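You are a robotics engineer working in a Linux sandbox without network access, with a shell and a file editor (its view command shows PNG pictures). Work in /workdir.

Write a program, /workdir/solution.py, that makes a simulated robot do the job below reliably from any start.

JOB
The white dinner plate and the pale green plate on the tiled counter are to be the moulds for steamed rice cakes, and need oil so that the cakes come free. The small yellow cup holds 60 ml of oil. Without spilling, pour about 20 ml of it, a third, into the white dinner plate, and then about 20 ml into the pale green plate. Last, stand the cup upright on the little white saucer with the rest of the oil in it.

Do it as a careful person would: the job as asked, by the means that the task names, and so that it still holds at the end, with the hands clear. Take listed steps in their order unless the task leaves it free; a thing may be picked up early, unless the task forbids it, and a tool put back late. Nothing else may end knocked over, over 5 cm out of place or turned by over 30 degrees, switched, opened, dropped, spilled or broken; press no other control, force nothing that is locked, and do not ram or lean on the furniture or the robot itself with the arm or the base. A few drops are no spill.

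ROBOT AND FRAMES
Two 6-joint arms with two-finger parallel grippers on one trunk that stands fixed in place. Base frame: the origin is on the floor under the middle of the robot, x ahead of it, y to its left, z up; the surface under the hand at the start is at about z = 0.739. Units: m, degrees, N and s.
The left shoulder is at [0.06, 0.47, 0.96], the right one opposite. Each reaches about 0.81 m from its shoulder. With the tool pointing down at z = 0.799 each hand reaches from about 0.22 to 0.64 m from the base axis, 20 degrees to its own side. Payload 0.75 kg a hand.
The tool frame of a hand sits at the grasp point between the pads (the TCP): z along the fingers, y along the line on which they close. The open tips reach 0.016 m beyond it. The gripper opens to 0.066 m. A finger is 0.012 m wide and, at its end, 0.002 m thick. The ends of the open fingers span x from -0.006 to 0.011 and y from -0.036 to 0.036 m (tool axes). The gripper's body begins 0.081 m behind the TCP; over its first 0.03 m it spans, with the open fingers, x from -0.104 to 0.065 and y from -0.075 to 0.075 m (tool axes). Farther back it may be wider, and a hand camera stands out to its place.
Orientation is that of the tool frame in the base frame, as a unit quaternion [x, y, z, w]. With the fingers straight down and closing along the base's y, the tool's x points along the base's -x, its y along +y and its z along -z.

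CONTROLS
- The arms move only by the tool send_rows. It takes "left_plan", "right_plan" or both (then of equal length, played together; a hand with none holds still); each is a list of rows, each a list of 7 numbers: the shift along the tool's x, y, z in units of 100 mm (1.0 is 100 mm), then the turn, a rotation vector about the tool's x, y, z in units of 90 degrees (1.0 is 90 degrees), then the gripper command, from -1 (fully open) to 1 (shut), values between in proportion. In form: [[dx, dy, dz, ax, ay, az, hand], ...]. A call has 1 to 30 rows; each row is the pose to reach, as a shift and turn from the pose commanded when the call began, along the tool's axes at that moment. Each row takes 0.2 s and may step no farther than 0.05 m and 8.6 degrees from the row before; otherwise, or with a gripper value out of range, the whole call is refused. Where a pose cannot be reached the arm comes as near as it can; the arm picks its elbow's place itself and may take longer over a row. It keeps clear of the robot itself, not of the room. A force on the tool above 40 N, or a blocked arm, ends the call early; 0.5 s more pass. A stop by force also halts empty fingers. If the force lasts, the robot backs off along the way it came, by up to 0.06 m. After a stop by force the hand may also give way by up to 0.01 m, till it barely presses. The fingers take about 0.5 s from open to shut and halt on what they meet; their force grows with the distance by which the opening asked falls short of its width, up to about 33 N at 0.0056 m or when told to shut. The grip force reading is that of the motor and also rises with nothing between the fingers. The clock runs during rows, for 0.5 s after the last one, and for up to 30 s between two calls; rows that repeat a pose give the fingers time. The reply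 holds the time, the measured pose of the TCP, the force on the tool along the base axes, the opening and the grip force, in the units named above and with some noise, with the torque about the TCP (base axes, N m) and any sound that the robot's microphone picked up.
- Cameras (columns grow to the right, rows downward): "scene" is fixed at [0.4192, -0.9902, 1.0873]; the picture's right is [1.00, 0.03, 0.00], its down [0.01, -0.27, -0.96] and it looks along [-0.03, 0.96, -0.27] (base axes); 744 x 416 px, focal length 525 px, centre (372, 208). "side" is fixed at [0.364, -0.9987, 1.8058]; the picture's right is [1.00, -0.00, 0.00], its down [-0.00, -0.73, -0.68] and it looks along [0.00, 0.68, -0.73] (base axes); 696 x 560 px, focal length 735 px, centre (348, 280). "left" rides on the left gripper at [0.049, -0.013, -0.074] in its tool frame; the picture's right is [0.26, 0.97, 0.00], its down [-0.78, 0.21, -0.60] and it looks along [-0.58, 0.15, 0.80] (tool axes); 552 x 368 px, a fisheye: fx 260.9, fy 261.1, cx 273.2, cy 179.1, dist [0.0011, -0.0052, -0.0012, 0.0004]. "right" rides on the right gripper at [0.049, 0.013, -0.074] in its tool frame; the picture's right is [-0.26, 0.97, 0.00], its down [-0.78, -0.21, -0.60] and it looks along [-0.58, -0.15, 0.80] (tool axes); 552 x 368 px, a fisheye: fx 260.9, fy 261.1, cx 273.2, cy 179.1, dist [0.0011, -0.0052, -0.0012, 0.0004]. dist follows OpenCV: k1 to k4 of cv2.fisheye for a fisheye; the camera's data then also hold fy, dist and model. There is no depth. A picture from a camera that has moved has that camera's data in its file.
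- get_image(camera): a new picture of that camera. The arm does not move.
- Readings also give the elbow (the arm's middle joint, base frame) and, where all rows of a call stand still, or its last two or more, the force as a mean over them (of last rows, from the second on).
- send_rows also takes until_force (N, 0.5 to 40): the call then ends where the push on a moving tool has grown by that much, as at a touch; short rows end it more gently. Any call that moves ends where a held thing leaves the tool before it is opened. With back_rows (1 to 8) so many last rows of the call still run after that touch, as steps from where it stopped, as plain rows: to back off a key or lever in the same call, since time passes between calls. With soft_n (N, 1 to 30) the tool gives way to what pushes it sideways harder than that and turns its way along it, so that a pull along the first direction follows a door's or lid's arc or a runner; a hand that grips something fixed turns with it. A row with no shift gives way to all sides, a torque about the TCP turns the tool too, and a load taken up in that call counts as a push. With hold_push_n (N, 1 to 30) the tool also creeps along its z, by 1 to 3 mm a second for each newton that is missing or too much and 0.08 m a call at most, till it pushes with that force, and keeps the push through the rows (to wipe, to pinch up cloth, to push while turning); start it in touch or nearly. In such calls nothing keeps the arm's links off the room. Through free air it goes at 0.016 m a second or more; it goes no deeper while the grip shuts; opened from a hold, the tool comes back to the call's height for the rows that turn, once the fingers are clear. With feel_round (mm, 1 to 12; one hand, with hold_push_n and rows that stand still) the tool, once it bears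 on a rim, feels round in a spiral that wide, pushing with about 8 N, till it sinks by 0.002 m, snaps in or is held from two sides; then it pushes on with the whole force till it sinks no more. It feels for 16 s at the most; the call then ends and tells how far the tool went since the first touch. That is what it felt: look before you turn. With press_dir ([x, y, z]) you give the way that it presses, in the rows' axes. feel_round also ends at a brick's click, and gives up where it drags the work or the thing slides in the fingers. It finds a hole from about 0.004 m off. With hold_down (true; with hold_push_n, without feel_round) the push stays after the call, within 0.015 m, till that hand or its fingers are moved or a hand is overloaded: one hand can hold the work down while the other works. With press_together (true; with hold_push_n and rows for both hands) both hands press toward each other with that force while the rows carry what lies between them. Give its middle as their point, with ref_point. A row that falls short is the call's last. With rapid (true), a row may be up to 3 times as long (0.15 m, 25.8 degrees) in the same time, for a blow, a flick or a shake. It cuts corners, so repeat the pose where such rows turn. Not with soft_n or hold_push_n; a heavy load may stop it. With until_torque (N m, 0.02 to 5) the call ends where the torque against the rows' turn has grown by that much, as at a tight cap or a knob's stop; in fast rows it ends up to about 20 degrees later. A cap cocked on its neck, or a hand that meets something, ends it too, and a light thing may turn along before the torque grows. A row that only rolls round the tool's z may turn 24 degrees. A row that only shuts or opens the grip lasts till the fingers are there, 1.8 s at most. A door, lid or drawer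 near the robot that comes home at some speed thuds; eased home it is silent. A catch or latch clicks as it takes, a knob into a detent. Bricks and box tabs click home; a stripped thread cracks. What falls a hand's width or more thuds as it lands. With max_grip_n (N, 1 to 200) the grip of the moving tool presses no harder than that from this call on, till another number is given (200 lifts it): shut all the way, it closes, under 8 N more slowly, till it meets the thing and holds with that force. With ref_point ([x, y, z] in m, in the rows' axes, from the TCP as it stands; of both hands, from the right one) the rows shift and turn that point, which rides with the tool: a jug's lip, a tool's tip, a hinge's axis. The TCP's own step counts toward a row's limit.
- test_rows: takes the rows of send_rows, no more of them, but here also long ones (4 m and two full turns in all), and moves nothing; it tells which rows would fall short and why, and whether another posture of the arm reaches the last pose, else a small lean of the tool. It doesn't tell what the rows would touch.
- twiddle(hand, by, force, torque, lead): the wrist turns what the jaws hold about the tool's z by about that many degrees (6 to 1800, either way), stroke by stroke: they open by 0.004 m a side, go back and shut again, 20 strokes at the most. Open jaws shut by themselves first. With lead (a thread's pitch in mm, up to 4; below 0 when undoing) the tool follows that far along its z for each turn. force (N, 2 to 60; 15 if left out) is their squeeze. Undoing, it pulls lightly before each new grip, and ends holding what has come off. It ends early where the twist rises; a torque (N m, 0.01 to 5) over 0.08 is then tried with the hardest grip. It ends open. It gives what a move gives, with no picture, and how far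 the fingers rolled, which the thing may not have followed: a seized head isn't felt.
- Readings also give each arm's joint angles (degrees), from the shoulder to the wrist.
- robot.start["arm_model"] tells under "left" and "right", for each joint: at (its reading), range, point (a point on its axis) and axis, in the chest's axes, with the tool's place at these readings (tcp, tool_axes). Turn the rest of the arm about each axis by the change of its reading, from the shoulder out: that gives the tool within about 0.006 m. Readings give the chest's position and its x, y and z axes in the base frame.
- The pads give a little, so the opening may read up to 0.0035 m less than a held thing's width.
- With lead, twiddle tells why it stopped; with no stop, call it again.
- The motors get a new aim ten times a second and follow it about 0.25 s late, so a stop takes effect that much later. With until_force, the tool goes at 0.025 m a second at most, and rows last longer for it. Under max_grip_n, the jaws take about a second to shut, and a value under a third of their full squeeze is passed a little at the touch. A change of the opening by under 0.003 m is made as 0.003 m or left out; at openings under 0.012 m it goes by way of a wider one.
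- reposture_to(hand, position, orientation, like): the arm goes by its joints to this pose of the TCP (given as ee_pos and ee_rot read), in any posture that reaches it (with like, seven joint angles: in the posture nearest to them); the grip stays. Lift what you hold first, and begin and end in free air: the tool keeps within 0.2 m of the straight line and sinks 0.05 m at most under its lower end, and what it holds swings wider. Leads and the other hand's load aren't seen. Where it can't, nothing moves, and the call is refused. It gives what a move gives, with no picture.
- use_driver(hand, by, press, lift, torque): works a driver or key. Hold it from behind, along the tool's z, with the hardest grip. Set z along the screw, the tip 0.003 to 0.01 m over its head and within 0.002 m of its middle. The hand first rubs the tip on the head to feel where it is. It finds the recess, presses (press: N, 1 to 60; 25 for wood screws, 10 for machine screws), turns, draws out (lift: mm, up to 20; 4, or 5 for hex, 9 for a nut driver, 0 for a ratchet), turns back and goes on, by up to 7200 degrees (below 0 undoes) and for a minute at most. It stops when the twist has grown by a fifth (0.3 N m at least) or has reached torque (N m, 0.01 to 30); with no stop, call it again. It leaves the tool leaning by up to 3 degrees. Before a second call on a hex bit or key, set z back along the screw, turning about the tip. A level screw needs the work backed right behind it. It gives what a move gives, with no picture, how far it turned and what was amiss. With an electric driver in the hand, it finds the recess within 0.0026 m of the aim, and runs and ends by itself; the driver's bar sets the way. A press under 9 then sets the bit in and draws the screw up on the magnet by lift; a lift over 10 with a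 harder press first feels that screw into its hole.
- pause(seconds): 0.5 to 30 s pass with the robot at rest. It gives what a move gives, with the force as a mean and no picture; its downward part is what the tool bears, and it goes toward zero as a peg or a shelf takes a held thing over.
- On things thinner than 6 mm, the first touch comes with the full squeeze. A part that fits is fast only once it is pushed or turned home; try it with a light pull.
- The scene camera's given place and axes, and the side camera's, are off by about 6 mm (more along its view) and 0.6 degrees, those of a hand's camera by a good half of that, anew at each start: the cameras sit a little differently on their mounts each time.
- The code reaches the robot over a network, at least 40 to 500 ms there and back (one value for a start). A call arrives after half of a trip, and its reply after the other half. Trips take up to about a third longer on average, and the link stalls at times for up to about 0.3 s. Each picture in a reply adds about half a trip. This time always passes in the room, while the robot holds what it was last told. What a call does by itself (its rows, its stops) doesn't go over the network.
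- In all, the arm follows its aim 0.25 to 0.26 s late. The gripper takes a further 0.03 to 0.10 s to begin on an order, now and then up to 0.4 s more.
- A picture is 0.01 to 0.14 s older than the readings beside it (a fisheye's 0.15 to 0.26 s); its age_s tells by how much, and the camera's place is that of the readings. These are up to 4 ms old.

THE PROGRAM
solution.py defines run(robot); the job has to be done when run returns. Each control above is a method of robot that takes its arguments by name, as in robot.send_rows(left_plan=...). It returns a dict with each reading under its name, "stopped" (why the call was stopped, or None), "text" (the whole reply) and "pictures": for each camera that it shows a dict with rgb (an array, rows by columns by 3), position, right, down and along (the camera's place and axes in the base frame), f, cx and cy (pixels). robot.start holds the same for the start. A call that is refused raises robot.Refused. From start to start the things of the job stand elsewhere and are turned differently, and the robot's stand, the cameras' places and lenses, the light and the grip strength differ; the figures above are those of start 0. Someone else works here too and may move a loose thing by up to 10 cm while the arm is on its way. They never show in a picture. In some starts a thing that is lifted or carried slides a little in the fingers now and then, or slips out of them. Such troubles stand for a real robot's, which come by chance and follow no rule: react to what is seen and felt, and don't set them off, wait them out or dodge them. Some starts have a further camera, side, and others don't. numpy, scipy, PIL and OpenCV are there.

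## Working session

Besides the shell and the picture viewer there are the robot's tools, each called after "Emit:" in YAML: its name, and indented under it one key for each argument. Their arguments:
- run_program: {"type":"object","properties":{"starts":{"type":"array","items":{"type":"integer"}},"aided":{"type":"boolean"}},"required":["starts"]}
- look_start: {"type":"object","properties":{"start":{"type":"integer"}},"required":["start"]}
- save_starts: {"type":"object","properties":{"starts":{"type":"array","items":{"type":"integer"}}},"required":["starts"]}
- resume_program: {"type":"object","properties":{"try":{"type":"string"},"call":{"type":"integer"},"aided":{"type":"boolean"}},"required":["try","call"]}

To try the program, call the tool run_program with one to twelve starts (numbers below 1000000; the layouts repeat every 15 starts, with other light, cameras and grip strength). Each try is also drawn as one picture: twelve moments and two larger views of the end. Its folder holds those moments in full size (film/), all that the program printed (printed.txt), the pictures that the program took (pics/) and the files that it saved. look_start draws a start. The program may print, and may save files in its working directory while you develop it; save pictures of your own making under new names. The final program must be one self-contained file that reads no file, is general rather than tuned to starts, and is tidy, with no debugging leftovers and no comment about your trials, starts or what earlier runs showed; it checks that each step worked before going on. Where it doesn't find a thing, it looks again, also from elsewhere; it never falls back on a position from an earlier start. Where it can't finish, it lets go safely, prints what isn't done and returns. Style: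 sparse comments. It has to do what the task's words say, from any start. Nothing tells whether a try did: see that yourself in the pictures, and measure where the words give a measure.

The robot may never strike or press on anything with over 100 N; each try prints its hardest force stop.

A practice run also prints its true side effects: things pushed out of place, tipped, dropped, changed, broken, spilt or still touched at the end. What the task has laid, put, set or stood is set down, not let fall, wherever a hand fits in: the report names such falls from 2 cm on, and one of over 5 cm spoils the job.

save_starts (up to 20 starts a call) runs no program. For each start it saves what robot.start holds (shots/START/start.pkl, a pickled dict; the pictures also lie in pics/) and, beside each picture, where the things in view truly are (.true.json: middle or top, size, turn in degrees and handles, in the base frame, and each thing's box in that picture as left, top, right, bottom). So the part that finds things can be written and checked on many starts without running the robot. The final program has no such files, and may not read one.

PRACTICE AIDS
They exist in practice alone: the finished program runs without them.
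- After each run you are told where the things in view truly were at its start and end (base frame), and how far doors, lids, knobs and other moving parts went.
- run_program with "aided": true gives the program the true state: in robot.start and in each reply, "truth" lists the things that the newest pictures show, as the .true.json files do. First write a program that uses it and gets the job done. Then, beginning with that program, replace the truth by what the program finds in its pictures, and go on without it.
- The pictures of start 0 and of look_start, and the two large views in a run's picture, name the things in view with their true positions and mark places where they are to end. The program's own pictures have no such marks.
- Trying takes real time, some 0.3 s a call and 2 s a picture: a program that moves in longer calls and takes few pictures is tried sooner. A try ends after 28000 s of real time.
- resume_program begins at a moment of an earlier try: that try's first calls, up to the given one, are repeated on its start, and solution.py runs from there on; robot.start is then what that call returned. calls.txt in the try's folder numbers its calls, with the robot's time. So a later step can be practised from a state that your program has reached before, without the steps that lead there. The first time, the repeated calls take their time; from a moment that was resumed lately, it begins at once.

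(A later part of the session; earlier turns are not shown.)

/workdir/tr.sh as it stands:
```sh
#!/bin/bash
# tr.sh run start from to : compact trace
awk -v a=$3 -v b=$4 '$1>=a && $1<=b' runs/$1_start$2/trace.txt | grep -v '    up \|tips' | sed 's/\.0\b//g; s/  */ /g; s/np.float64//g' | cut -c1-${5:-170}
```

Emit:
run_program:
  starts: [31,36,40,41,42,43,47,49]

```text
start 31: the program ran to its end; ended at 215 s after 117 calls; force stops 0; side effects: none; picture: runs/018_start31/film.png
truly, at the start (base frame, m): small cup middle [0.367, -0.011, 0.767], turned 139.0 degrees; dinner plate middle [0.442, -0.218, 0.749], turned 14.0 degrees; cake plate middle [0.423, 0.245, 0.75], turned -64.0 degrees; dipping saucer middle [0.507, 0.002, 0.75], turned -48.0 degrees; bag of garlic middle [0.689, 0.372, 1.16], turned -90.0 degrees; plastic colander middle [0.666, 0.27, 0.774], turned -90.0 degrees; hand towel middle [0.766, 0.185, 1.158], its own corners [[0.751, 0.249, 1.059], [0.764, 0.117, 1.107], [0.775, 0.128, 1.069], [0.785, 0.245, 1.107]], 17% lying open
truly, at the end (base frame, m): small cup middle [0.515, 0.012, 0.776], turned 51.0 degrees; dinner plate middle [0.442, -0.218, 0.749], turned 14.0 degrees; cake plate middle [0.423, 0.245, 0.75], turned -64.0 degrees; dipping saucer middle [0.51, 0.005, 0.75], turned -47.0 degrees; bag of garlic middle [0.689, 0.372, 1.16], turned -90.0 degrees; rice bowl middle [0.562, 0.525, 0.765], turned -60.0 degrees; kitchen tap spout middle [0.686, -0.56, 0.976], turned to 0.0 degrees (shut -45.0, open 25.0); plastic colander middle [0.666, 0.27, 0.774], turned -90.0 degrees; dish rag middle [0.692, -0.272, 0.763], its own corners [[0.717, -0.183, 0.742], [0.711, -0.319, 0.742], [0.731, -0.332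, 0.844], [0.581, -0.2, 0.743]], 43% lying open; round serving tray middle [0.77, -0.477, 0.99], turned -90.0 degrees; kitchen tap lever middle [0.679, -0.527, 0.788], turned to 0.0 degrees (shut 0.0, open 50.0); glass pot lid middle [0.695, 0.578, 0.843], turned -90.0 degrees; hand towel middle [0.766, 0.185, 1.158], its own corners [[0.751, 0.249, 1.059], [0.764, 0.117, 1.107], [0.775, 0.128, 1.069], [0.785, 0.245, 1.107]], 17% lying open
truly, parts that move: kitchen tap spout turns from -45 (shut) to 25 (open) degrees: 0 at the start, 0 to 0 on the way, 0 at the end; kitchen tap lever turns from 0 (shut) to 50 (open) degrees: 0 at the start, 0 to 0 on the way, 0 at the end; infrared hob dial turns from 0 (shut) to 180 (open) degrees: 0 at the start, 0 to 0 on the way, 0 at the end
fake cup [ 24. -67.]
fake dinner plate [ 76. -39.]
fake green plate [49. 39.]
fake saucer [ 43. -59.]
poured {'dinner plate': 19.1, 'green plate': 19.3} left 21.2 t 214.6 real 978 ["SEARCH ['dinner plate']", "SEARCH ['green plate']", "SEARCH ['saucer']"]

start 36: the program ran to its end; ended at 294 s after 168 calls; force stops 0; side effects: none; picture: runs/018_start36/film.png
truly, at the start (base frame, m): small cup middle [0.534, 0.099, 0.767], turned 161.0 degrees; dinner plate middle [0.488, -0.203, 0.749], turned 131.0 degrees; cake plate middle [0.41, 0.287, 0.75], turned 84.0 degrees; dipping saucer middle [0.666, 0.119, 0.75], turned 168.0 degrees; bag of garlic middle [0.739, 0.422, 1.16], turned -90.0 degrees; plastic colander middle [0.716, 0.32, 0.774], turned -90.0 degrees
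truly, at the end (base frame, m): small cup middle [0.659, 0.122, 0.776], turned 162.0 degrees; dinner plate middle [0.488, -0.203, 0.749], turned 131.0 degrees; cake plate middle [0.41, 0.287, 0.75], turned 84.0 degrees; dipping saucer middle [0.666, 0.119, 0.75], turned 168.0 degrees; bag of garlic middle [0.739, 0.422, 1.16], turned -90.0 degrees; kitchen tap spout middle [0.736, -0.51, 0.976], turned to 0.0 degrees (shut -45.0, open 25.0); rice bowl middle [0.612, 0.575, 0.765], turned -60.0 degrees; plastic colander middle [0.716, 0.32, 0.774], turned -90.0 degrees; kitchen tap lever middle [0.729, -0.477, 0.788], turned to 0.0 degrees (shut 0.0, open 50.0); round serving tray middle [0.82, -0.427, 0.99], turned -90.0 degrees
truly, parts that move: kitchen tap spout turns from -45 (shut) to 25 (open) degrees: 0 at the start, 0 to 0 on the way, 0 at the end; kitchen tap lever turns from 0 (shut) to 50 (open) degrees: 0 at the start, 0 to 0 on the way, 0 at the end; infrared hob dial turns from 0 (shut) to 180 (open) degrees: 0 at the start, 0 to 0 on the way, 0 at the end
fake cup [-27.  75.]
fake dinner plate [53. 44.]
fake green plate [ 35. -61.]
no room saucer
poured {'dinner plate': 19.2, 'green plate': 18.1} left 21.1 t 293.9 real 1357 ["SEARCH ['dinner plate']", "SEARCH ['green plate']", "!! send_rows {'stopped': 'stopped in row 8 (left hand): the held thing left the", "EXC follow Upset('the cup slipped out of the fingers')"]

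start 40: the program ran to its end; ended at 320 s after 140 calls; force stops 0; side effects: none; picture: runs/018_start40/film.png
truly, at the start (base frame, m): small cup middle [0.418, 0.035, 0.767], turned -17.0 degrees; dinner plate middle [0.407, -0.204, 0.749], turned -26.0 degrees; cake plate middle [0.418, 0.261, 0.75], turned 167.0 degrees; dipping saucer middle [0.587, 0.091, 0.75], turned 84.0 degrees; bag of garlic middle [0.689, 0.422, 1.16], turned -90.0 degrees; plastic colander middle [0.666, 0.32, 0.774], turned -90.0 degrees; hand towel middle [0.766, 0.235, 1.158], its own corners [[0.751, 0.299, 1.059], [0.764, 0.167, 1.107], [0.775, 0.178, 1.069], [0.785, 0.295, 1.107]], 17% lying open; steel dipper middle [0.752, -0.038, 1.262], turned 0.0 degrees
truly, at the end (base frame, m): small cup middle [0.595, 0.084, 0.776], turned -44.0 degrees; dinner plate middle [0.407, -0.204, 0.749], turned -26.0 degrees; cake plate middle [0.418, 0.261, 0.75], turned 167.0 degrees; dipping saucer middle [0.589, 0.09, 0.75], turned 85.0 degrees; bag of garlic middle [0.689, 0.422, 1.16], turned -90.0 degrees; kitchen tap spout middle [0.686, -0.51, 0.976], turned to 0.0 degrees (shut -45.0, open 25.0); plastic colander middle [0.666, 0.32, 0.774], turned -90.0 degrees; rice bowl middle [0.562, 0.575, 0.765], turned -60.0 degrees; kitchen tap lever middle [0.679, -0.477, 0.788], turned to 0.0 degrees (shut 0.0, open 50.0); round serving tray middle [0.77, -0.427, 0.99], turned -90.0 degrees; hand towel middle [0.766, 0.235, 1.158], its own corners [[0.751, 0.299, 1.059], [0.764, 0.167, 1.107], [0.775, 0.178, 1.069], [0.785, 0.295, 1.107]], 17% lying open; dish rag middle [0.692, -0.222, 0.763], its own corners [[0.717, -0.133, 0.742], [0.711, -0.269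, 0.742], [0.732, -0.282, 0.844], [0.581, -0.15, 0.743]], 43% lying open
truly, parts that move: kitchen tap spout turns from -45 (shut) to 25 (open) degrees: 0 at the start, 0 to 0 on the way, 0 at the end; kitchen tap lever turns from 0 (shut) to 50 (open) degrees: 0 at the start, 0 to 0 on the way, 0 at the end; infrared hob dial turns from 0 (shut) to 180 (open) degrees: 0 at the start, 0 to 0 on the way, 0 at the end
fake cup [-69.   6.]
fake dinner plate [ 68. -28.]
fake green plate [-22. -79.]
fake saucer [-44. -55.]
poured {'dinner plate': 18.4, 'green plate': 19.5} left 20.7 t 319.8 real 1230 ["SEARCH ['dinner plate']", "SEARCH ['green plate']"]

start 41: the program ran to its end; ended at 246 s after 111 calls; force stops 0; side effects: none; picture: runs/018_start41/film.png
truly, at the start (base frame, m): small cup middle [0.446, -0.022, 0.767], turned -98.0 degrees; dinner plate middle [0.421, -0.263, 0.749], turned 77.0 degrees; cake plate middle [0.393, 0.226, 0.75], turned 143.0 degrees; dipping saucer middle [0.612, -0.154, 0.75], turned 91.0 degrees; bag of garlic middle [0.689, 0.322, 1.16], turned -90.0 degrees; plastic colander middle [0.666, 0.22, 0.774], turned -90.0 degrees; steel dipper middle [0.752, -0.138, 1.262], turned 0.0 degrees; hand towel middle [0.766, 0.135, 1.158], its own corners [[0.751, 0.199, 1.059], [0.764, 0.067, 1.107], [0.775, 0.078, 1.069], [0.785, 0.195, 1.107]], 17% lying open
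truly, at the end (base frame, m): small cup middle [0.62, -0.144, 0.775], turned 40.0 degrees; dinner plate middle [0.421, -0.263, 0.749], turned 77.0 degrees; cake plate middle [0.393, 0.226, 0.75], turned 143.0 degrees; dipping saucer middle [0.614, -0.153, 0.75], turned 90.0 degrees; bag of garlic middle [0.689, 0.322, 1.16], turned -90.0 degrees; rice bowl middle [0.562, 0.475, 0.765], turned -60.0 degrees; kitchen tap spout middle [0.686, -0.61, 0.976], turned to 0.0 degrees (shut -45.0, open 25.0); dish rag middle [0.692, -0.322, 0.763], its own corners [[0.717, -0.233, 0.742], [0.711, -0.369, 0.742], [0.731, -0.382, 0.844], [0.581, -0.25, 0.743]], 43% lying open; plastic colander middle [0.666, 0.22, 0.774], turned -90.0 degrees; glass pot lid middle [0.695, 0.528, 0.843], turned -90.0 degrees; infrared hob dial middle [0.41, 0.699, 0.769], turned to 0.0 degrees (shut 0.0, open 180.0); round serving tray middle [0.77, -0.527, 0.99], turned -90.0 degrees; kitchen tap lever middle [0.679, -0.577, 0.788], turned to 0.0 degrees (shut 0.0, open 50.0); hand towel middle [0.762, -0.231, 1.187], its own corners [[0.739, -0.185, 1.139], [0.756, -0.296, 1.051], [0.766, -0.228, 1.367], [0.781, -0.186, 1.13]], 19% lying open; small steel pot middle [0.695, 0.528, 0.78], turned -55.0 degrees
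truly, parts that move: kitchen tap spout turns from -45 (shut) to 25 (open) degrees: 0 at the start, 0 to 0 on the way, 0 at the end; kitchen tap lever turns from 0 (shut) to 50 (open) degrees: 0 at the start, 0 to 0 on the way, 0 at the end; infrared hob dial turns from 0 (shut) to 180 (open) degrees: 0 at the start, 0 to 0 on the way, 0 at the end
fake cup [ 76. -13.]
fake dinner plate [-53. -37.]
fake green plate [ -3. -74.]
fake saucer [-85.   9.]
poured {'dinner plate': 20.1, 'green plate': 18.8} left 20.7 t 245.9 real 1038 ["SEARCH ['dinner plate']", "SEARCH ['green plate']", "SEARCH ['saucer']"]

start 42: the program ran to its end; ended at 227 s after 123 calls; force stops 0; side effects: none; picture: runs/018_start42/film.png
truly, at the start (base frame, m): small cup middle [0.4, 0.028, 0.767], turned -143.0 degrees; dinner plate middle [0.416, -0.242, 0.749], turned 159.0 degrees; cake plate middle [0.381, 0.209, 0.75], turned -4.0 degrees; dipping saucer middle [0.573, -0.042, 0.75], turned -2.0 degrees; dish rag middle [0.692, -0.272, 0.763], its own corners [[0.717, -0.183, 0.742], [0.711, -0.319, 0.742], [0.731, -0.332, 0.844], [0.581, -0.2, 0.743]], 43% lying open; steel dipper middle [0.752, -0.088, 1.262], turned 0.0 degrees; hand towel middle [0.762, -0.181, 1.187], its own corners [[0.739, -0.135, 1.139], [0.756, -0.246, 1.051], [0.766, -0.178, 1.367], [0.782, -0.136, 1.13]], 19% lying open; bag of garlic middle [0.689, 0.372, 1.16], turned -90.0 degrees; plastic colander middle [0.666, 0.27, 0.774], turned -90.0 degrees
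truly, at the end (base frame, m): small cup middle [0.583, -0.031, 0.777], turned 43.0 degrees; dinner plate middle [0.416, -0.242, 0.749], turned 159.0 degrees; cake plate middle [0.381, 0.209, 0.75], turned -4.0 degrees; dipping saucer middle [0.573, -0.042, 0.75], turned -2.0 degrees; bag of garlic middle [0.689, 0.372, 1.16], turned -90.0 degrees; rice bowl middle [0.562, 0.525, 0.765], turned -60.0 degrees; kitchen tap spout middle [0.686, -0.56, 0.976], turned to 0.0 degrees (shut -45.0, open 25.0); plastic colander middle [0.666, 0.27, 0.774], turned -90.0 degrees; kitchen tap lever middle [0.679, -0.527, 0.788], turned to 0.0 degrees (shut 0.0, open 50.0); round serving tray middle [0.77, -0.477, 0.99], turned -90.0 degrees; dish rag middle [0.692, -0.272, 0.763], its own corners [[0.717, -0.183, 0.742], [0.711, -0.319, 0.742], [0.731, -0.332, 0.844], [0.581, -0.2, 0.743]], 43% lying open; glass pot lid middle [0.695, 0.578, 0.843], turned -90.0 degrees
truly, parts that move: kitchen tap spout turns from -45 (shut) to 25 (open) degrees: 0 at the start, 0 to 0 on the way, 0 at the end; kitchen tap lever turns from 0 (shut) to 50 (open) degrees: 0 at the start, 0 to 0 on the way, 0 at the end; infrared hob dial turns from 0 (shut) to 180 (open) degrees: 0 at the start, 0 to 0 on the way, 0 at the end
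fake cup [ 2. 62.]
fake dinner plate [52. 44.]
fake green plate [-23.  66.]
fake saucer [-27.  57.]
poured {'dinner plate': 19.3, 'green plate': 18.6} left 22.3 t 227.5 real 906 ["SEARCH ['dinner plate']", "SEARCH ['green plate']", "SEARCH ['saucer']"]

start 43: the program ran to its end; ended at 203 s after 107 calls; force stops 0; side effects: none; picture: runs/018_start43/film.png
truly, at the start (base frame, m): small cup middle [0.428, -0.005, 0.767], turned -25.0 degrees; dinner plate middle [0.46, -0.185, 0.749], turned 93.0 degrees; cake plate middle [0.395, 0.187, 0.75], turned 86.0 degrees; dipping saucer middle [0.581, 0.078, 0.75], turned -17.0 degrees; bag of garlic middle [0.689, 0.372, 1.16], turned -90.0 degrees; steel dipper middle [0.752, -0.088, 1.262], turned 0.0 degrees
truly, at the end (base frame, m): small cup middle [0.574, 0.082, 0.777], turned 142.0 degrees; dinner plate middle [0.46, -0.185, 0.749], turned 93.0 degrees; cake plate middle [0.395, 0.187, 0.75], turned 86.0 degrees; dipping saucer middle [0.581, 0.078, 0.75], turned -16.0 degrees; bag of garlic middle [0.689, 0.372, 1.16], turned -90.0 degrees; rice bowl middle [0.562, 0.525, 0.765], turned -60.0 degrees; kitchen tap spout middle [0.686, -0.56, 0.976], turned to 0.0 degrees (shut -45.0, open 25.0); plastic colander middle [0.666, 0.27, 0.774], turned -90.0 degrees; round serving tray middle [0.77, -0.477, 0.99], turned -90.0 degrees; kitchen tap lever middle [0.679, -0.527, 0.788], turned to 0.0 degrees (shut 0.0, open 50.0); dish rag middle [0.692, -0.272, 0.763], its own corners [[0.717, -0.183, 0.742], [0.711, -0.319, 0.742], [0.731, -0.332, 0.844], [0.581, -0.2, 0.743]], 43% lying open; glass pot lid middle [0.695, 0.578, 0.843], turned -90.0 degrees
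truly, parts that move: kitchen tap spout turns from -45 (shut) to 25 (open) degrees: 0 at the start, 0 to 0 on the way, 0 at the end; kitchen tap lever turns from 0 (shut) to 50 (open) degrees: 0 at the start, 0 to 0 on the way, 0 at the end; infrared hob dial turns from 0 (shut) to 180 (open) degrees: 0 at the start, 0 to 0 on the way, 0 at the end
fake cup [ 23. -58.]
fake dinner plate [-82. -43.]
fake green plate [27. 80.]
fake saucer [-52. -46.]
poured {'dinner plate': 19.3, 'green plate': 18.7} left 20.7 t 202.5 real 888 ["SEARCH ['dinner plate']", "SEARCH ['green plate']"]

start 47: the program ran to its end; ended at 276 s after 134 calls; force stops 0; side effects: none; picture: runs/018_start47/film.png
truly, at the start (base frame, m): small cup middle [0.353, 0.077, 0.767], turned 161.0 degrees; dinner plate middle [0.409, -0.139, 0.749], turned -173.0 degrees; cake plate middle [0.393, 0.28, 0.75], turned -117.0 degrees; dipping saucer middle [0.613, 0.052, 0.75], turned 10.0 degrees; bag of garlic middle [0.689, 0.422, 1.16], turned -90.0 degrees; hand towel middle [0.766, 0.235, 1.158], its own corners [[0.751, 0.3, 1.059], [0.764, 0.168, 1.107], [0.775, 0.178, 1.069], [0.785, 0.296, 1.107]], 17% lying open; plastic colander middle [0.666, 0.32, 0.774], turned -90.0 degrees; steel dipper middle [0.752, -0.038, 1.262], turned 0.0 degrees
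truly, at the end (base frame, m): small cup middle [0.606, 0.057, 0.775], turned 141.0 degrees; dinner plate middle [0.409, -0.139, 0.749], turned -173.0 degrees; cake plate middle [0.393, 0.28, 0.75], turned -117.0 degrees; dipping saucer middle [0.614, 0.051, 0.75], turned 7.0 degrees; bag of garlic middle [0.689, 0.422, 1.16], turned -90.0 degrees; kitchen tap spout middle [0.686, -0.51, 0.976], turned to 0.0 degrees (shut -45.0, open 25.0); plastic colander middle [0.666, 0.32, 0.774], turned -90.0 degrees; rice bowl middle [0.562, 0.575, 0.765], turned -60.0 degrees; kitchen tap lever middle [0.679, -0.477, 0.788], turned to 0.0 degrees (shut 0.0, open 50.0); round serving tray middle [0.77, -0.427, 0.99], turned -90.0 degrees; hand towel middle [0.766, 0.235, 1.158], its own corners [[0.751, 0.3, 1.059], [0.764, 0.168, 1.107], [0.775, 0.178, 1.069], [0.785, 0.296, 1.107]], 17% lying open; dish rag middle [0.692, -0.221, 0.763], its own corners [[0.717, -0.133, 0.742], [0.711, -0.269, 0.742], [0.732, -0.281, 0.844], [0.581, -0.15, 0.743]], 43% lying open
truly, parts that move: kitchen tap spout turns from -45 (shut) to 25 (open) degrees: 0 at the start, 0 to 0 on the way, 0 at the end; kitchen tap lever turns from 0 (shut) to 50 (open) degrees: 0 at the start, 0 to 0 on the way, 0 at the end; infrared hob dial turns from 0 (shut) to 180 (open) degrees: 0 at the start, 0 to 0 on the way, 0 at the end
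fake cup [68. 53.]
fake dinner plate [ 55. -35.]
fake green plate [  6. -67.]
fake saucer [-87.  45.]
poured {'dinner plate': 19.6, 'green plate': 18.6} left 20.8 t 276.0 real 1115 ["SEARCH ['cup']", "SEARCH ['dinner plate']", "SEARCH ['green plate']"]

start 49: the program ran to its end; ended at 284 s after 156 calls; force stops 0; side effects: none; picture: runs/018_start49/film.png
truly, at the start (base frame, m): small cup middle [0.368, 0.082, 0.767], turned 162.0 degrees; dinner plate middle [0.408, -0.206, 0.749], turned -171.0 degrees; cake plate middle [0.418, 0.266, 0.75], turned 27.0 degrees; dipping saucer middle [0.515, 0.011, 0.75], turned 16.0 degrees; bag of garlic middle [0.689, 0.372, 1.16], turned -90.0 degrees; plastic colander middle [0.666, 0.27, 0.774], turned -90.0 degrees; hand towel middle [0.766, 0.185, 1.158], its own corners [[0.751, 0.25, 1.059], [0.764, 0.118, 1.107], [0.775, 0.128, 1.069], [0.785, 0.246, 1.107]], 17% lying open; rice bowl middle [0.562, 0.525, 0.765], turned -60.0 degrees
truly, at the end (base frame, m): small cup middle [0.511, 0.016, 0.777], turned 126.0 degrees; dinner plate middle [0.408, -0.206, 0.749], turned -171.0 degrees; cake plate middle [0.418, 0.266, 0.75], turned 27.0 degrees; dipping saucer middle [0.516, 0.009, 0.75], turned 16.0 degrees; bag of garlic middle [0.689, 0.372, 1.16], turned -90.0 degrees; rice bowl middle [0.562, 0.525, 0.765], turned -60.0 degrees; kitchen tap spout middle [0.686, -0.56, 0.976], turned to 0.0 degrees (shut -45.0, open 25.0); plastic colander middle [0.666, 0.27, 0.774], turned -90.0 degrees; round serving tray middle [0.77, -0.477, 0.99], turned -90.0 degrees; kitchen tap lever middle [0.679, -0.527, 0.788], turned to 0.0 degrees (shut 0.0, open 50.0); dish rag middle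 [0.692, -0.271, 0.763], its own corners [[0.717, -0.183, 0.742], [0.711, -0.319, 0.742], [0.732, -0.331, 0.844], [0.581, -0.2, 0.743]], 43% lying open; glass pot lid middle [0.695, 0.578, 0.843], turned -90.0 degrees; hand towel middle [0.766, 0.185, 1.158], its own corners [[0.751, 0.25, 1.059], [0.764, 0.118, 1.107], [0.775, 0.128, 1.069], [0.785, 0.246, 1.107]], 17% lying open
truly, parts that move: kitchen tap spout turns from -45 (shut) to 25 (open) degrees: 0 at the start, 0 to 0 on the way, 0 at the end; kitchen tap lever turns from 0 (shut) to 50 (open) degrees: 0 at the start, 0 to 0 on the way, 0 at the end; infrared hob dial turns from 0 (shut) to 180 (open) degrees: 0 at the start, 0 to 0 on the way, 0 at the end
fake cup [-42. -51.]
fake dinner plate [-15. -92.]
fake green plate [ 60. -36.]
fake saucer [ -5. -96.]
poured {'dinner plate': 19.8, 'green plate': 18.3} left 20.9 t 284.0 real 1263 ["SEARCH ['dinner plate']", "SEARCH ['green plate']"]
```

View /workdir/runs/018_start36/film.png

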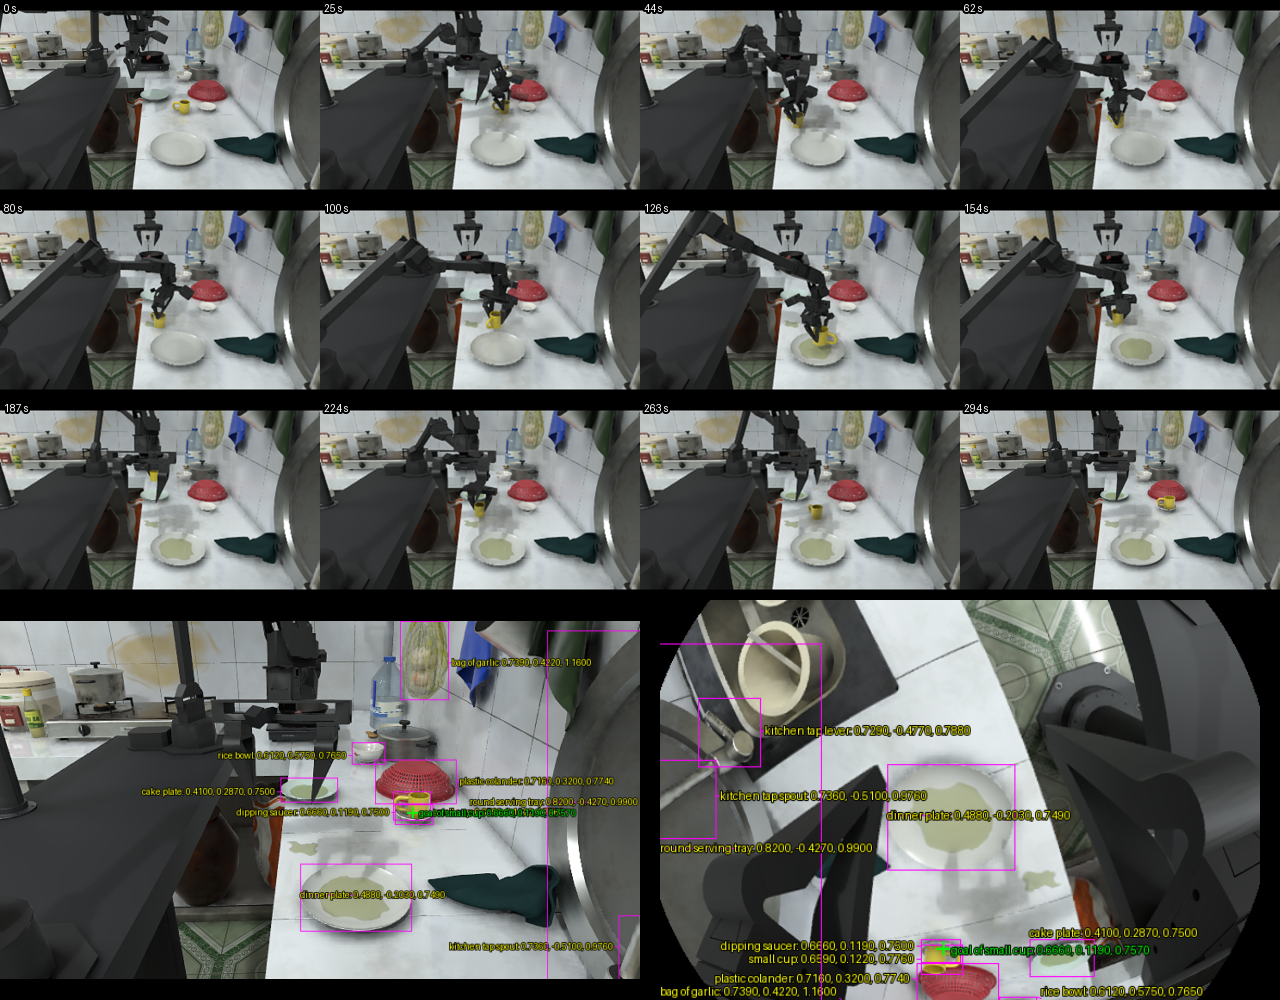

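```bash
cd /workdir && for s in 31 36 40 41 42 43 47 49; do echo "== $s"; grep -E 'STOCK|TIP|EXC' runs/018_start$s/trace.txt | sed 's/  */ /g; s/np.float64//g' | cut -c1-110; done
```

```text
== 31
 20 28.5 STOCK oil 59.3 {'dinner plate': 0.0, 'green plate': 0.0}
 27 44.3 TIP right facing -40 tilt 44.9 oil 59.3 err 1.5
 34 65.5 STOCK oil 40.2 {'dinner plate': 19.1, 'green plate': 0.0}
 60 105.6 STOCK oil 40.5 {'dinner plate': 19.1, 'green plate': 0.0}
 67 122.1 TIP left facing 40 tilt 61.0 oil 40.5 err 1.5
 74 144.3 STOCK oil 21.2 {'dinner plate': 19.1, 'green plate': 19.3}
== 36
 64 95.3 STOCK oil 57.1 {'dinner plate': 0.0, 'green plate': 0.0}
 71 112.7 TIP right facing -30 tilt 46.7 oil 57.1 err 1.5
 78 134.1 STOCK oil 37.9 {'dinner plate': 19.2, 'green plate': 0.0}
104 178.6 STOCK oil 39.2 {'dinner plate': 19.2, 'green plate': 0.0}
110 189.5 TIP left facing 70 tilt 61.8 oil 39.2 err 1.5
117 211.7 STOCK oil 21.1 {'dinner plate': 19.2, 'green plate': 18.1}
141 249.4 EXC follow Upset('the cup slipped out of the fingers')
== 40
 19 35.5 STOCK oil 58.2 {'dinner plate': 0.0, 'green plate': 0.0}
 25 51.5 TIP right facing -20 tilt 45.8 oil 58.2 err 1.5
 54 115.0 STOCK oil 39.9 {'dinner plate': 18.4, 'green plate': 0.0}
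 80 166.5 STOCK oil 40.2 {'dinner plate': 18.4, 'green plate': 0.0}
 87 188.6 TIP left facing 30 tilt 61.1 oil 40.2 err 1.5
 94 213.7 STOCK oil 22.7 {'dinner plate': 18.4, 'green plate': 17.5}
 96 217.1 TIP left facing 30 tilt 62.8 oil 22.7 err 3.2
103 241.6 STOCK oil 20.7 {'dinner plate': 18.4, 'green plate': 19.5}
== 41
 19 34.4 STOCK oil 59.2 {'dinner plate': 0.0, 'green plate': 0.0}
 25 48.4 TIP right facing -80 tilt 45.0 oil 59.2 err 1.5
 32 71.7 STOCK oil 39.1 {'dinner plate': 20.1, 'green plate': 0.0}
 57 117.5 STOCK oil 39.5 {'dinner plate': 20.1, 'green plate': 0.0}
 64 138.6 TIP left facing 40 tilt 61.9 oil 39.5 err 1.5
 71 162.9 STOCK oil 20.7 {'dinner plate': 20.1, 'green plate': 18.8}
== 42
 19 31.7 STOCK oil 59.0 {'dinner plate': 0.0, 'green plate': 0.0}
 25 43.4 TIP right facing -60 tilt 45.1 oil 59.0 err 1.5
 32 64.9 STOCK oil 39.7 {'dinner plate': 19.3, 'green plate': 0.0}
 66 113.2 STOCK oil 40.9 {'dinner plate': 19.3, 'green plate': 0.0}
 73 130.0 TIP left facing 40 tilt 60.6 oil 40.9 err 1.5
 80 152.6 STOCK oil 22.3 {'dinner plate': 19.3, 'green plate': 18.6}
== 43
 18 27.5 STOCK oil 59.0 {'dinner plate': 0.0, 'green plate': 0.0}
 24 40.2 TIP right facing -30 tilt 45.1 oil 59.0 err 1.5
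 31 62.1 STOCK oil 39.7 {'dinner plate': 19.3, 'green plate': 0.0}
 57 105.9 STOCK oil 39.4 {'dinner plate': 19.3, 'green plate': 0.0}
 63 118.7 TIP left facing 40 tilt 61.9 oil 39.4 err 1.5
 70 141.7 STOCK oil 20.7 {'dinner plate': 19.3, 'green plate': 18.7}
== 47
 44 78.1 STOCK oil 58.9 {'dinner plate': 0.0, 'green plate': 0.0}
 50 93.5 TIP right facing -60 tilt 45.3 oil 58.9 err 1.5
 57 116.6 STOCK oil 39.3 {'dinner plate': 19.6, 'green plate': 0.0}
 82 161.7 STOCK oil 39.5 {'dinner plate': 19.6, 'green plate': 0.0}
 89 181.6 TIP left facing 40 tilt 61.8 oil 39.5 err 1.5
 96 205.9 STOCK oil 20.8 {'dinner plate': 19.6, 'green plate': 18.6}
== 49
 44 72.8 STOCK oil 58.8 {'dinner plate': 0.0, 'green plate': 0.0}
 50 85.0 TIP right facing -80 tilt 45.3 oil 58.8 err 1.5
 57 106.9 STOCK oil 39.0 {'dinner plate': 19.8, 'green plate': 0.0}
 83 150.0 STOCK oil 39.2 {'dinner plate': 19.8, 'green plate': 0.0}
 90 167.9 TIP left facing 40 tilt 62.1 oil 39.2 err 1.5
 97 191.1 STOCK oil 20.9 {'dinner plate': 19.8, 'green plate': 18.3}
```

```bash
cd /workdir && ./tr.sh 018 36 20 66 200 | cut -c1-200
```

```text
 20 35.4 move left n=7 to [424 -33 790] err [-0.8 0.5 -2.6] [0.3 -0.1 -0.3] q [-57 21 38 7 58 -17] lead [0 -0.1 -0.2 -0.4 -0 0.2] w 0.0488
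 21 36.6 move left n=3 to [424 -33 786] err [0.2 -0.8 -0.4] [0.2 -0.1 -0.3] q [-57 21 37 6 58 -17] lead [0.1 0.1 0.4 -0.3 -0.7 -0.1] w 0.0488
 22 38.2 move left n=5 to [424 -33 782] err [0.2 -0.2 1.3] [0.2 -0.1 -0.1] q [-56 21 38 7 58 -17] lead [0.1 0.1 0.8 -0.4 -0.8 -0.1] w 0.0488
 23 40 move left n=6 to [424 -33 778] err [-0.3 0.3 -0.6] [0.1 -0 -0.1] q [-56 20 38 6 57 -17] lead [0.2 -0.3 0.2 -0.5 -0.2 -0.1] w 0.0488
 24 41.6 move left n=5 to [424 -33 774] err [0 0.1 3.3] [-0.1 -0.1 0] q [-56 20 38 6 56 -17] lead [0.2 -0.7 0 -0.6 -0.4 -0] w 0.0486
 25 43.5 move left n=7 to [424 -33 770] err [1.1 -1.3 7.4] [-0.2 -0.2 0.3] q [-56 20 38 6 57 -17] lead [0.2 -0.7 0.5 -0.7 -1.1 0.2] w 0.0486
 26 44.5 put cup [421 -31 796]
 29 49 move left n=7 to [410 -21 866] err [1.2 0.4 -2.6] [0.1 -0.1 -0.2] q [-57 32 44 7 62 -17] lead [-0.2 2.2 0.3 -0.2 0.1 -0.3] w 0.066
 29 49 PLAN grasp dinner plate right lean 4 facing 160 handle 150
 30 52.2 move left n=13 to [381 364 1021] err [-0.5 -0.6 1.5] [-1 -0.4 -0.1] q [-24 80 88 10 86 57] lead [-0.2 0.8 0.1 0.8 0.5 -0.2] w 0.066
 31 56 move right n=16 to [404 -24 876] err [2.2 -1 0.8] [-0.1 -0.4 0] q [54 31 40 -5 79 75] lead [0.3 -0.6 -0.5 -0.1 0.4 0.3] w 0.066
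 32 56 pic 10 right pick_up None
 32 56 cup seen [424 -31 800] [425 -31 796] sd 2.8 dq [-0.6 0.2 -0.3 0.4 1.6 -1.1]
 32 56 cup True handle 144
 33 57.6 move right n=4 to [425 -31 828] err [-1.4 1.9 1.3] [-0 0.2 0.1] q [52 26 39 -4 75 74] lead [-0.1 -0.3 0.3 0.1 -0.8 0] w 0.066
 34 57.6 pic 11 right pick_up None
 34 57.6 cup seen [424 -32 797] [424 -32 795] sd 1.7 dq [-0.5 0 -0.4 0.4 1.6 -1.2]
 34 57.6 cup True handle 144
 34 57.6 CLOSE ON [424 -32 795]
 35 59.9 move right n=7 to [427 -33 777] err [1.2 0.4 0.2] [0.2 -0.2 -0] q [52 22 42 -4 68 74] lead [0 -0.4 0.5 -0.3 -0.3 0.1] w 0.066
 36 59.9 pic 12 right close_on None
 36 59.9 in hand ('[2.9 -0.8 -17.6]', '[-3.6 0.3]') guess [3 -0.7 -17.8] [-4.1 0.3]
 39 66 move right n=7 to [428 -33 818] err [1.1 -0.1 1.5] [-0.1 -0.2 -0.2] q [52 26 40 -5 73 74] lead [0 2.5 -0 0.1 -0.1 -0.2] w 0.0503
 40 66 pic 13 right watch None
 40 66 in hand ('[9.4 0.2 10.4]', '[8.3 2]') guess [3.1 -0 -18.8] [-4.2 0.2]
 41 68.5 move right n=6 to [431 -34 818] err [-1.8 0.9 -0.4] [0.1 -0 0.2] q [47 23 35 8 78 66] lead [-0.2 -0.6 -0.7 0.2 0.4 0.1] w 0.0503
 41 68.5 SET DOWN [424 -32 795]
 42 69.9 move right n=4 to [434 -36 818] err [-0.4 0.7 -0.2] [0.1 0.1 -0.1] q [47 22 34 8 78 66] lead [-0.1 -0.5 -0.4 0.1 0.3 0] w 0.0503
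 43 71.4 move right n=5 to [434 -36 814] err [0.1 0.4 -0.7] [0 0.1 -0.1] q [47 22 34 8 78 66] lead [-0.1 -0.3 0.8 -0 -0.6 -0.1] w 0.0503
 44 73 move right n=5 to [434 -36 810] err [0.4 -0.2 -1.9] [-0 0 -0.2] q [47 21 35 8 77 66] lead [-0.1 -0.1 0.4 -0 -0.2 -0.2] w 0.0503
 45 74.4 move right n=4 to [434 -36 806] err [0.5 -0.2 2.1] [0.1 0 -0.2] q [47 21 35 8 77 66] lead [-0 -0.3 0.4 -0.1 -0.5 -0.1] w 0.0503
 46 76.1 move right n=6 to [434 -36 802] err [1.8 1.2 5.5] [0.4 -0.3 -0.2] q [47 21 34 8 77 66] lead [0.1 -0.8 0.9 -0.1 -0.7 -0.1] w 0.0503
 47 77.1 put cup [427 -30 800]
 50 81.7 move right n=7 to [447 -43 894] err [0 0.5 -3] [-0.2 0 -0.1] q [46 24 23 8 90 67] lead [-0.2 1.1 -0.1 -0.1 0.3 0] w 0.0658
 50 81.7 PLAN grasp dinner plate right lean 4 facing 154 handle 144
 51 83.3 move right n=5 to [410 -22 877] err [0.8 -0.2 -3] [-0.3 0.1 -0] q [54 29 35 -4 82 81] lead [0.3 2.2 0.8 -0.2 -0.6 0.2] w 0.0658
 52 83.3 pic 14 right pick_up None
 52 83.3 cup seen [431 -34 796] [431 -34 796] sd 2.9 dq [-0.6 -0 -0.4 0.4 1.5 -1.2]
 52 83.3 cup True handle 129
 52 83.3 PLAN grasp dinner plate right lean 0 facing 129 handle 129
 53 85.6 move right n=6 to [424 -25 877] err [-0.6 0.4 0.8] [-0.1 0.2 0.2] q [51 26 29 -0 86 103] lead [-0.2 -0.4 0.2 0.2 -0.2 0.3] w 0.0658
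 54 85.6 pic 15 right pick_up None
 54 85.6 cup seen [430 -33 795] [430 -33 795] sd 3 dq [-0.6 -0 -0.4 0.4 1.5 -1.2]
 54 85.6 cup True handle 129
 55 87.1 move right n=4 to [433 -37 827] err [-0.4 1.2 1.9] [0.1 -0 -0.1] q [50 25 36 -0 77 102] lead [-0.3 -0.5 0.9 0.1 -0.7 -0.1] w 0.0658
 56 87.1 pic 16 right pick_up None
 56 87.1 cup seen [430 -33 796] [430 -33 796] sd 1.7 dq [-0.6 -0.1 -0.4 0.4 1.5 -1.2]
 56 87.1 cup True handle 129
 56 87.1 CLOSE ON [430 -33 796]
 57 89.5 move right n=7 to [433 -36 778] err [-0.3 -1 -1] [-0.1 0.2 -0.1] q [50 21 39 -0 71 102] lead [-0.2 -0.4 0.7 0.1 -0.7 -0.1] w 0.0658
 58 89.5 pic 17 right close_on None
 58 89.5 in hand ('[5 1.4 -18.5]', '[0.2 0]') guess [4.6 0.8 -19] [0 -0.3]
 61 95.3 move right n=7 to [434 -36 816] err [-0.1 -0.6 2.8] [-0.1 0.1 -0.2] q [50 24 37 -0 76 102] lead [-0.2 2.5 -0 0.1 -0.4 -0] w 0.048
 62 95.3 pic 18 right watch None
 62 95.3 in hand ('[5.6 0.1 -22.2]', '[-0.8 -0.4]') guess [5.2 0 -21] [0.1 -0.2]
 63 95.3 pic 19 right watch None
 63 95.3 in hand ('[4.8 0.1 -21]', '[1.2 -1.1]') guess [5.6 0.1 -22.2] [-0.8 -0.4]
 63 95.3 level 57
 64 95.3 pic 20 right watch None
 64 95.3 in hand ('[4.8 0.1 -21]', '[1.2 -1.1]') guess [4.8 0.1 -21] [1.2 -1.1]
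 64 95.3 level 57.1
 64 95.3 STOCK oil 57.1 {'dinner plate': 0, 'green plate': 0}
 65 100.4 move right n=18 to [495 -97 816] err [-0.4 -1.6 -4.3] [-0.1 0.2 -0.2] q [41 23 37 -1 76 -7] lead [-0.1 -0.3 0.1 -0.3 -0.1 -0.1] w 0.048
 66 104.6 move right n=18 to [549 -165 813] err [0.6 2.2 -0.6] [0.5 -0 -0.1] q [33 24 38 -1 73 -117] lead [-0.2 -0.1 0.4 -0.2 -0.5 -0.1] w 0.0479
```

```bash
cd /workdir && ./tr.sh 018 40 16 54 150 | grep -v 'n=[3-6] to' | cut -c1-150; echo; ./tr.sh 018 36 136 168 150 | grep -v 'n=[3-6] to' | cut -c1-150
```

```text
 16 35.5 move right n=7 to [404 39 814] err [0.2 -0.5 4.1] [0.2 0.1 -0.4] q [59 22 34 -8 71 -144] lead [0.1 2.2 -0.2 0.2 -0.1 -0.4] w 0.049
 17 35.5 pic 7 right watch None
 17 35.5 in hand ('[13 0.1 -21.1]', '[13 0.1]') guess [13.4 -0 -21.6] [11.6 -0.4]
 18 35.5 pic 8 right watch None
 18 35.5 in hand ('[13 0.2 -21.2]', '[12.4 0.5]') guess [13 0.1 -21.1] [13 0.1]
 18 35.5 level 58.2
 19 35.5 pic 9 right watch None
 19 35.5 in hand ('[12.9 0.3 -21.3]', '[12.1 0.8]') guess [13 0.2 -21.2] [12.4 0.5]
 19 35.5 level 58.3
 19 35.5 STOCK oil 58.2 {'dinner plate': 0, 'green plate': 0}
 20 42.5 move right n=17 to [489 -232 811] err [-0.1 1 0.2] [0.8 -0.4 -0.1] q [33 46 82 -14 48 -129] lead [0 1.6 0.1 -0.8 0.1 0.4] w 0.0483
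 21 42.5 pic 10 right watch None
 21 42.5 in hand ('[12.9 0.4 -21.4]', '[12.9 0.6]') guess [12.9 0.3 -21.3] [12.1 0.8]
 21 42.5 SEARCH ['dinner plate']
 22 47.1 move right n=13 to [403 -397 833] err [2.1 1.3 -1.9] [0.5 -0.2 0.8] q [17 69 116 -16 36 -132] lead [0.2 1.5 0.6 -1.3 0.1 1.3] w 0.0483
 23 47.1 pic 11 left overview None
 23 47.1 put dinner plate [418 -212 749]
 23 47.1 dinner plate seen [418 -212 749] [418 -213 751] sd 13.9 dq [1.4 0.7 -0.5 -2.1 0.2 -1.2]
 24 51.5 move right n=13 to [423 -205 811] err [-1.9 -0 1.5] [0.5 0.3 -0.2] q [42 51 91 -18 48 -107] lead [0.2 -0.6 -0.4 -0.4 0.1 0.6] w 0.0483
 25 51.5 pic 12 right watch None
 25 51.5 in hand ('[13.1 0.1 -21.1]', '[14.1 -0.3]') guess [12.9 0.4 -21.4] [12.9 0.6]
 25 51.5 dinner plate seen [419 -206 757] [419 -205 758] sd 4.5 dq [-0.7 -0.3 -0.9 2.2 -2.1 -1]
 25 51.5 TIP right facing -20 tilt 45.8 oil 58.2 err 1.5
 26 53.8 move right n=2 to [425 -207 811] err [-0.8 0.1 -0.7] [-0.2 -0.1 0.5] q [42 51 92 -20 46 -106] lead [0.1 -0.6 0.3 -0.6 -0.2 0.6] w 0.0483
 27 59.1 move right n=22 to [435 -210 821] err [0.4 2.3 2.9] [0.7 -0 0.2] q [57 45 102 -86 59 -37] lead [0.1 -0.8 0.5 -0.8 0.4 0.6] w 0.0483
 29 66.2 move right n=11 to [425 -207 811] err [-3.2 3 1.8] [0.6 0.3 -0.1] q [42 51 92 -19 46 -106] lead [-0.2 -0.6 -0.4 -0.4 0.2 0.1] w 0.0483
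 31 75.2 pic 13 left overview None
 31 75.2 dinner plate seen [419 -212 753] [419 -212 754] sd 13.9 dq [1.5 0.7 -0.5 -2.2 0.2 -1.2]
 31 75.2 green plate seen [424 265 762] [424 265 762] sd 4.4 dq [1.5 0.7 -0.5 -2.2 0.2 -1.2]
 31 75.2 saucer seen [597 93 761] [597 93 761] sd 13.6 dq [1.5 0.6 -0.5 -2.2 0.2 -1.2]
 31 75.2 PLAN spot dinner plate [390 -30 794] -20 front 304
 32 80 move right n=13 to [383 -27 812] err [-0.6 -0.7 -1.9] [-0.3 0.3 -0.5] q [60 32 56 -18 67 -93] lead [0.2 -0.3 -0.1 -0 -0.2 0.2] w 0.0479
 33 80 pic 14 right watch None
 33 80 in hand ('[16.2 0.3 -21.7]', '[18.1 0.6]') guess [13.1 0.1 -21.1] [14.1 -0.3]
 33 80 SET DOWN [390 -30 794]
 34 83.7 move right n=8 to [382 -27 782] err [2.6 -0.1 1.3] [0 -0.5 -0] q [61 29 56 -23 64 -89] lead [0.2 -0.4 0.6 -0.3 -0.2 0.2] w 0.0479
 39 93.2 put cup [390 -30 797]
 42 98.9 move right n=7 to [355 -17 857] err [1.5 -0.5 -2.9] [-0.5 -0.1 0] q [64 36 55 -22 73 -89] lead [0.2 2.1 0.2 0.3 -0.2 0.2] w 0.0654
 42 98.9 PLAN grasp dinner plate right lean 4 facing -63 handle -63
 43 101.7 move right n=9 to [398 -47 876] err [-0.7 0.4 1] [0 -0 -0] q [51 37 51 2 77 -67] lead [-0.2 1.7 0.4 0.2 -0.3 0.3] w 0.0654
 44 101.7 pic 15 right pick_up None
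 44 101.7 cup seen [388 -31 797] [388 -32 796] sd 2.6 dq [-0.7 -0.4 -0.8 2.1 -2.1 -1]
 44 101.7 cup True handle -72
 46 104.2 pic 16 right pick_up None
 46 104.2 cup seen [389 -31 796] [389 -31 795] sd 1.4 dq [-0.7 -0.5 -0.8 2.1 -2.1 -1]
 46 104.2 cup True handle -69
 46 104.2 CLOSE ON [389 -31 795]
 47 107.4 move right n=7 to [387 -28 777] err [-0.9 0.3 1] [0 -0.1 -0.2] q [53 28 53 2 66 -65] lead [0.1 -0.6 0.2 0.1 -0.1 -0.2] w 0.0654
 48 107.4 pic 17 right close_on None
 48 107.4 in hand ('[2.1 -1.6 -16.9]', '[-4.2 -0.4]') guess [2.8 -0.7 -17] [-4 -0.1]
 51 115 move right n=7 to [387 -27 819] err [0.4 -0.6 2.8] [-0.1 -0.4 0.4] q [53 32 51 1 72 -65] lead [-0 2.2 -0.2 -0.4 -0.2 0.4] w 0.049
 52 115 pic 18 right watch None
 52 115 in hand ('[2.1 0.1 -18.3]', '[-3.9 0.1]') guess [2.1 -0 -18.5] [-3.8 0.3]
 53 115 pic 19 right watch None
 53 115 in hand ('[2.1 0.1 -18.3]', '[-3.9 0.1]') guess [2.1 0.1 -18.3] [-3.9 0.1]
 53 115 level 39.9
 54 115 pic 20 right watch None
 54 115 in hand ('[2.1 0.1 -18.3]', '[-3.9 0.1]') guess [2.1 0.1 -18.3] [-3.9 0.1]
 54 115 level 39.9
 54 115 STOCK oil 39.9 {'dinner plate': 18.4, 'green plate': 0}
 54 115 POURED {'dinner plate': (18.361220491225993), 'green plate': 0} 39.88085806865588

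136 240.7 pic 43 left close_on None
136 240.7 in hand ('[-14.5 0.3 -13.3]', '[-37.3 -0.1]') guess [-14.4 0.1 -10.5] [-36.8 -0]
139 246.4 move left n=7 to [435 59 817] err [0.3 -0 1.6] [0.1 0.1 -0.2] q [-36 30 57 -42 66 107] lead [-0.1 2.6 0.8 -0.1 -0.3 -0.1] w 0.049
140 246.4 pic 44 left watch None
140 246.4 in hand ('[-12.8 0.2 -14.3]', '[-34.6 -0.1]') guess [-14 -0 -15] [-36.9 0.3]
141 249.4 !! send_rows {'stopped': 'stopped in row 8 (left hand): the held thing left the tool; the commanded pose is now the measured one', 'stopped 
141 249.4 EXC follow Upset('the cup slipped out of the fingers')
141 249.4 put cup [548 88 829]
143 253.4 move left n=9 to [532 156 914] err [-0.8 0.9 -0.2] [-0.2 0.1 0.5] q [-24 48 72 -40 47 77] lead [0.1 1.3 0 0.3 0.3 0.1] w 0.066
143 253.4 PLAN grasp saucer left lean 40 facing -180 handle False
144 257.9 move left n=13 to [446 88 876] err [0.1 0.7 3.2] [-0.2 -0.4 0.4] q [-57 49 80 52 43 -88] lead [-0.1 -0.9 -0.4 -0.5 -0.2 0.3] w 0.066
145 257.9 pic 45 left pick_up None
145 257.9 cup seen [512 39 797] [512 40 795] sd 4.8 dq [1.4 -0.4 -0.6 -2.4 1.7 -0.2]
145 257.9 cup True handle 126
145 257.9 PLAN grasp saucer left lean 40 facing 106 handle 126
146 262.6 move left n=13 to [485 139 876] err [0.4 0.1 2] [0.1 -0.4 0.2] q [-30 52 86 -48 35 82] lead [0.2 -1.1 -0.5 -0.4 0.3 0.2] w 0.066
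147 262.6 pic 46 left pick_up None
147 262.6 cup seen [513 36 792] [514 36 792] sd 5.8 dq [1.4 -0.4 -0.6 -2.4 1.5 -0.2]
147 262.6 cup True handle 126
149 264.4 pic 47 left pick_up None
149 264.4 cup seen [511 42 796] [511 42 795] sd 2.3 dq [1.4 -0.5 -0.5 -2.5 1.6 -0.3]
149 264.4 cup True handle 126
149 264.4 CLOSE ON [511 42 795]
150 266.9 move left n=8 to [510 45 777] err [0.8 0.6 -0.7] [0.2 0.2 0] q [-37 29 64 -48 29 77] lead [-0.2 -0.9 -0.2 -0.5 -0.7 0.6] w 0.066
151 266.9 pic 48 left close_on None
151 266.9 in hand ('[-15 -1.6 -11.6]', '[-37.9 -0.3]') guess [-14.7 -1 -11.8] [-36.6 -0.2]
154 272.6 move left n=7 to [510 44 819] err [0.5 -0 3] [0.1 -0.4 -0.3] q [-38 34 65 -41 32 70] lead [-0.2 2 0.4 -0.3 -0 0.2] w 0.0488
155 272.6 pic 49 left watch None
155 272.6 in hand ('[-14.5 -0.2 -11.9]', '[-37.8 0.3]') guess [-13.5 -0 -12.4] [-36.6 0.4]
156 275.9 move left n=12 to [664 123 827] err [-1.3 0.7 -5] [0.4 0.3 -0.1] q [-29 22 42 -12 29 23] lead [0.2 -0.7 -0.6 -0.3 0.2 0.3] w 0.0488
157 275.9 pic 50 left watch None
157 275.9 in hand ('[-14.3 -1.2 -12]', '[-38 0.4]') guess [-14.5 -0.2 -11.9] [-37.8 0.3]
157 275.9 saucer seen [665 123 757] [665 122 759] sd 2.8 dq [1.3 -0.2 -0.4 -2.4 1.4 -0.4]
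157 275.9 SET DOWN [672 119 803]
158 278.5 move left n=8 to [671 122 799] err [0.4 0.4 -1] [0.1 0.3 0.2] q [-29 18 38 -13 29 23] lead [0.2 -0.5 0.1 -0.8 -1 0.8] w 0.0488
163 285.8 put cup [674 119 806]
166 290.5 move left n=9 to [614 169 872] err [-0 0.5 -2] [-0.2 0.2 0.3] q [-27 40 68 -20 22 31] lead [0.1 1.5 0.3 -0.1 -0.3 0.4] w 0.066
167 290.5 pic 51 left stand_on_saucer None
167 290.5 cup seen [678 118 803] [678 118 803] sd 4.3 dq [1.3 -0.2 -0.4 -2.4 1.4 -0.4]
167 290.5 cup True handle 165
168 293.9 move left n=12 to [381 364 1021] err [-1.2 -1.6 1.3] [-1 -0.1 0] q [-24 80 88 10 86 57] lead [-0.3 0.5 0.1 0.6 0.4 0.1] w 0.066
168 293.9 END real 1357
```

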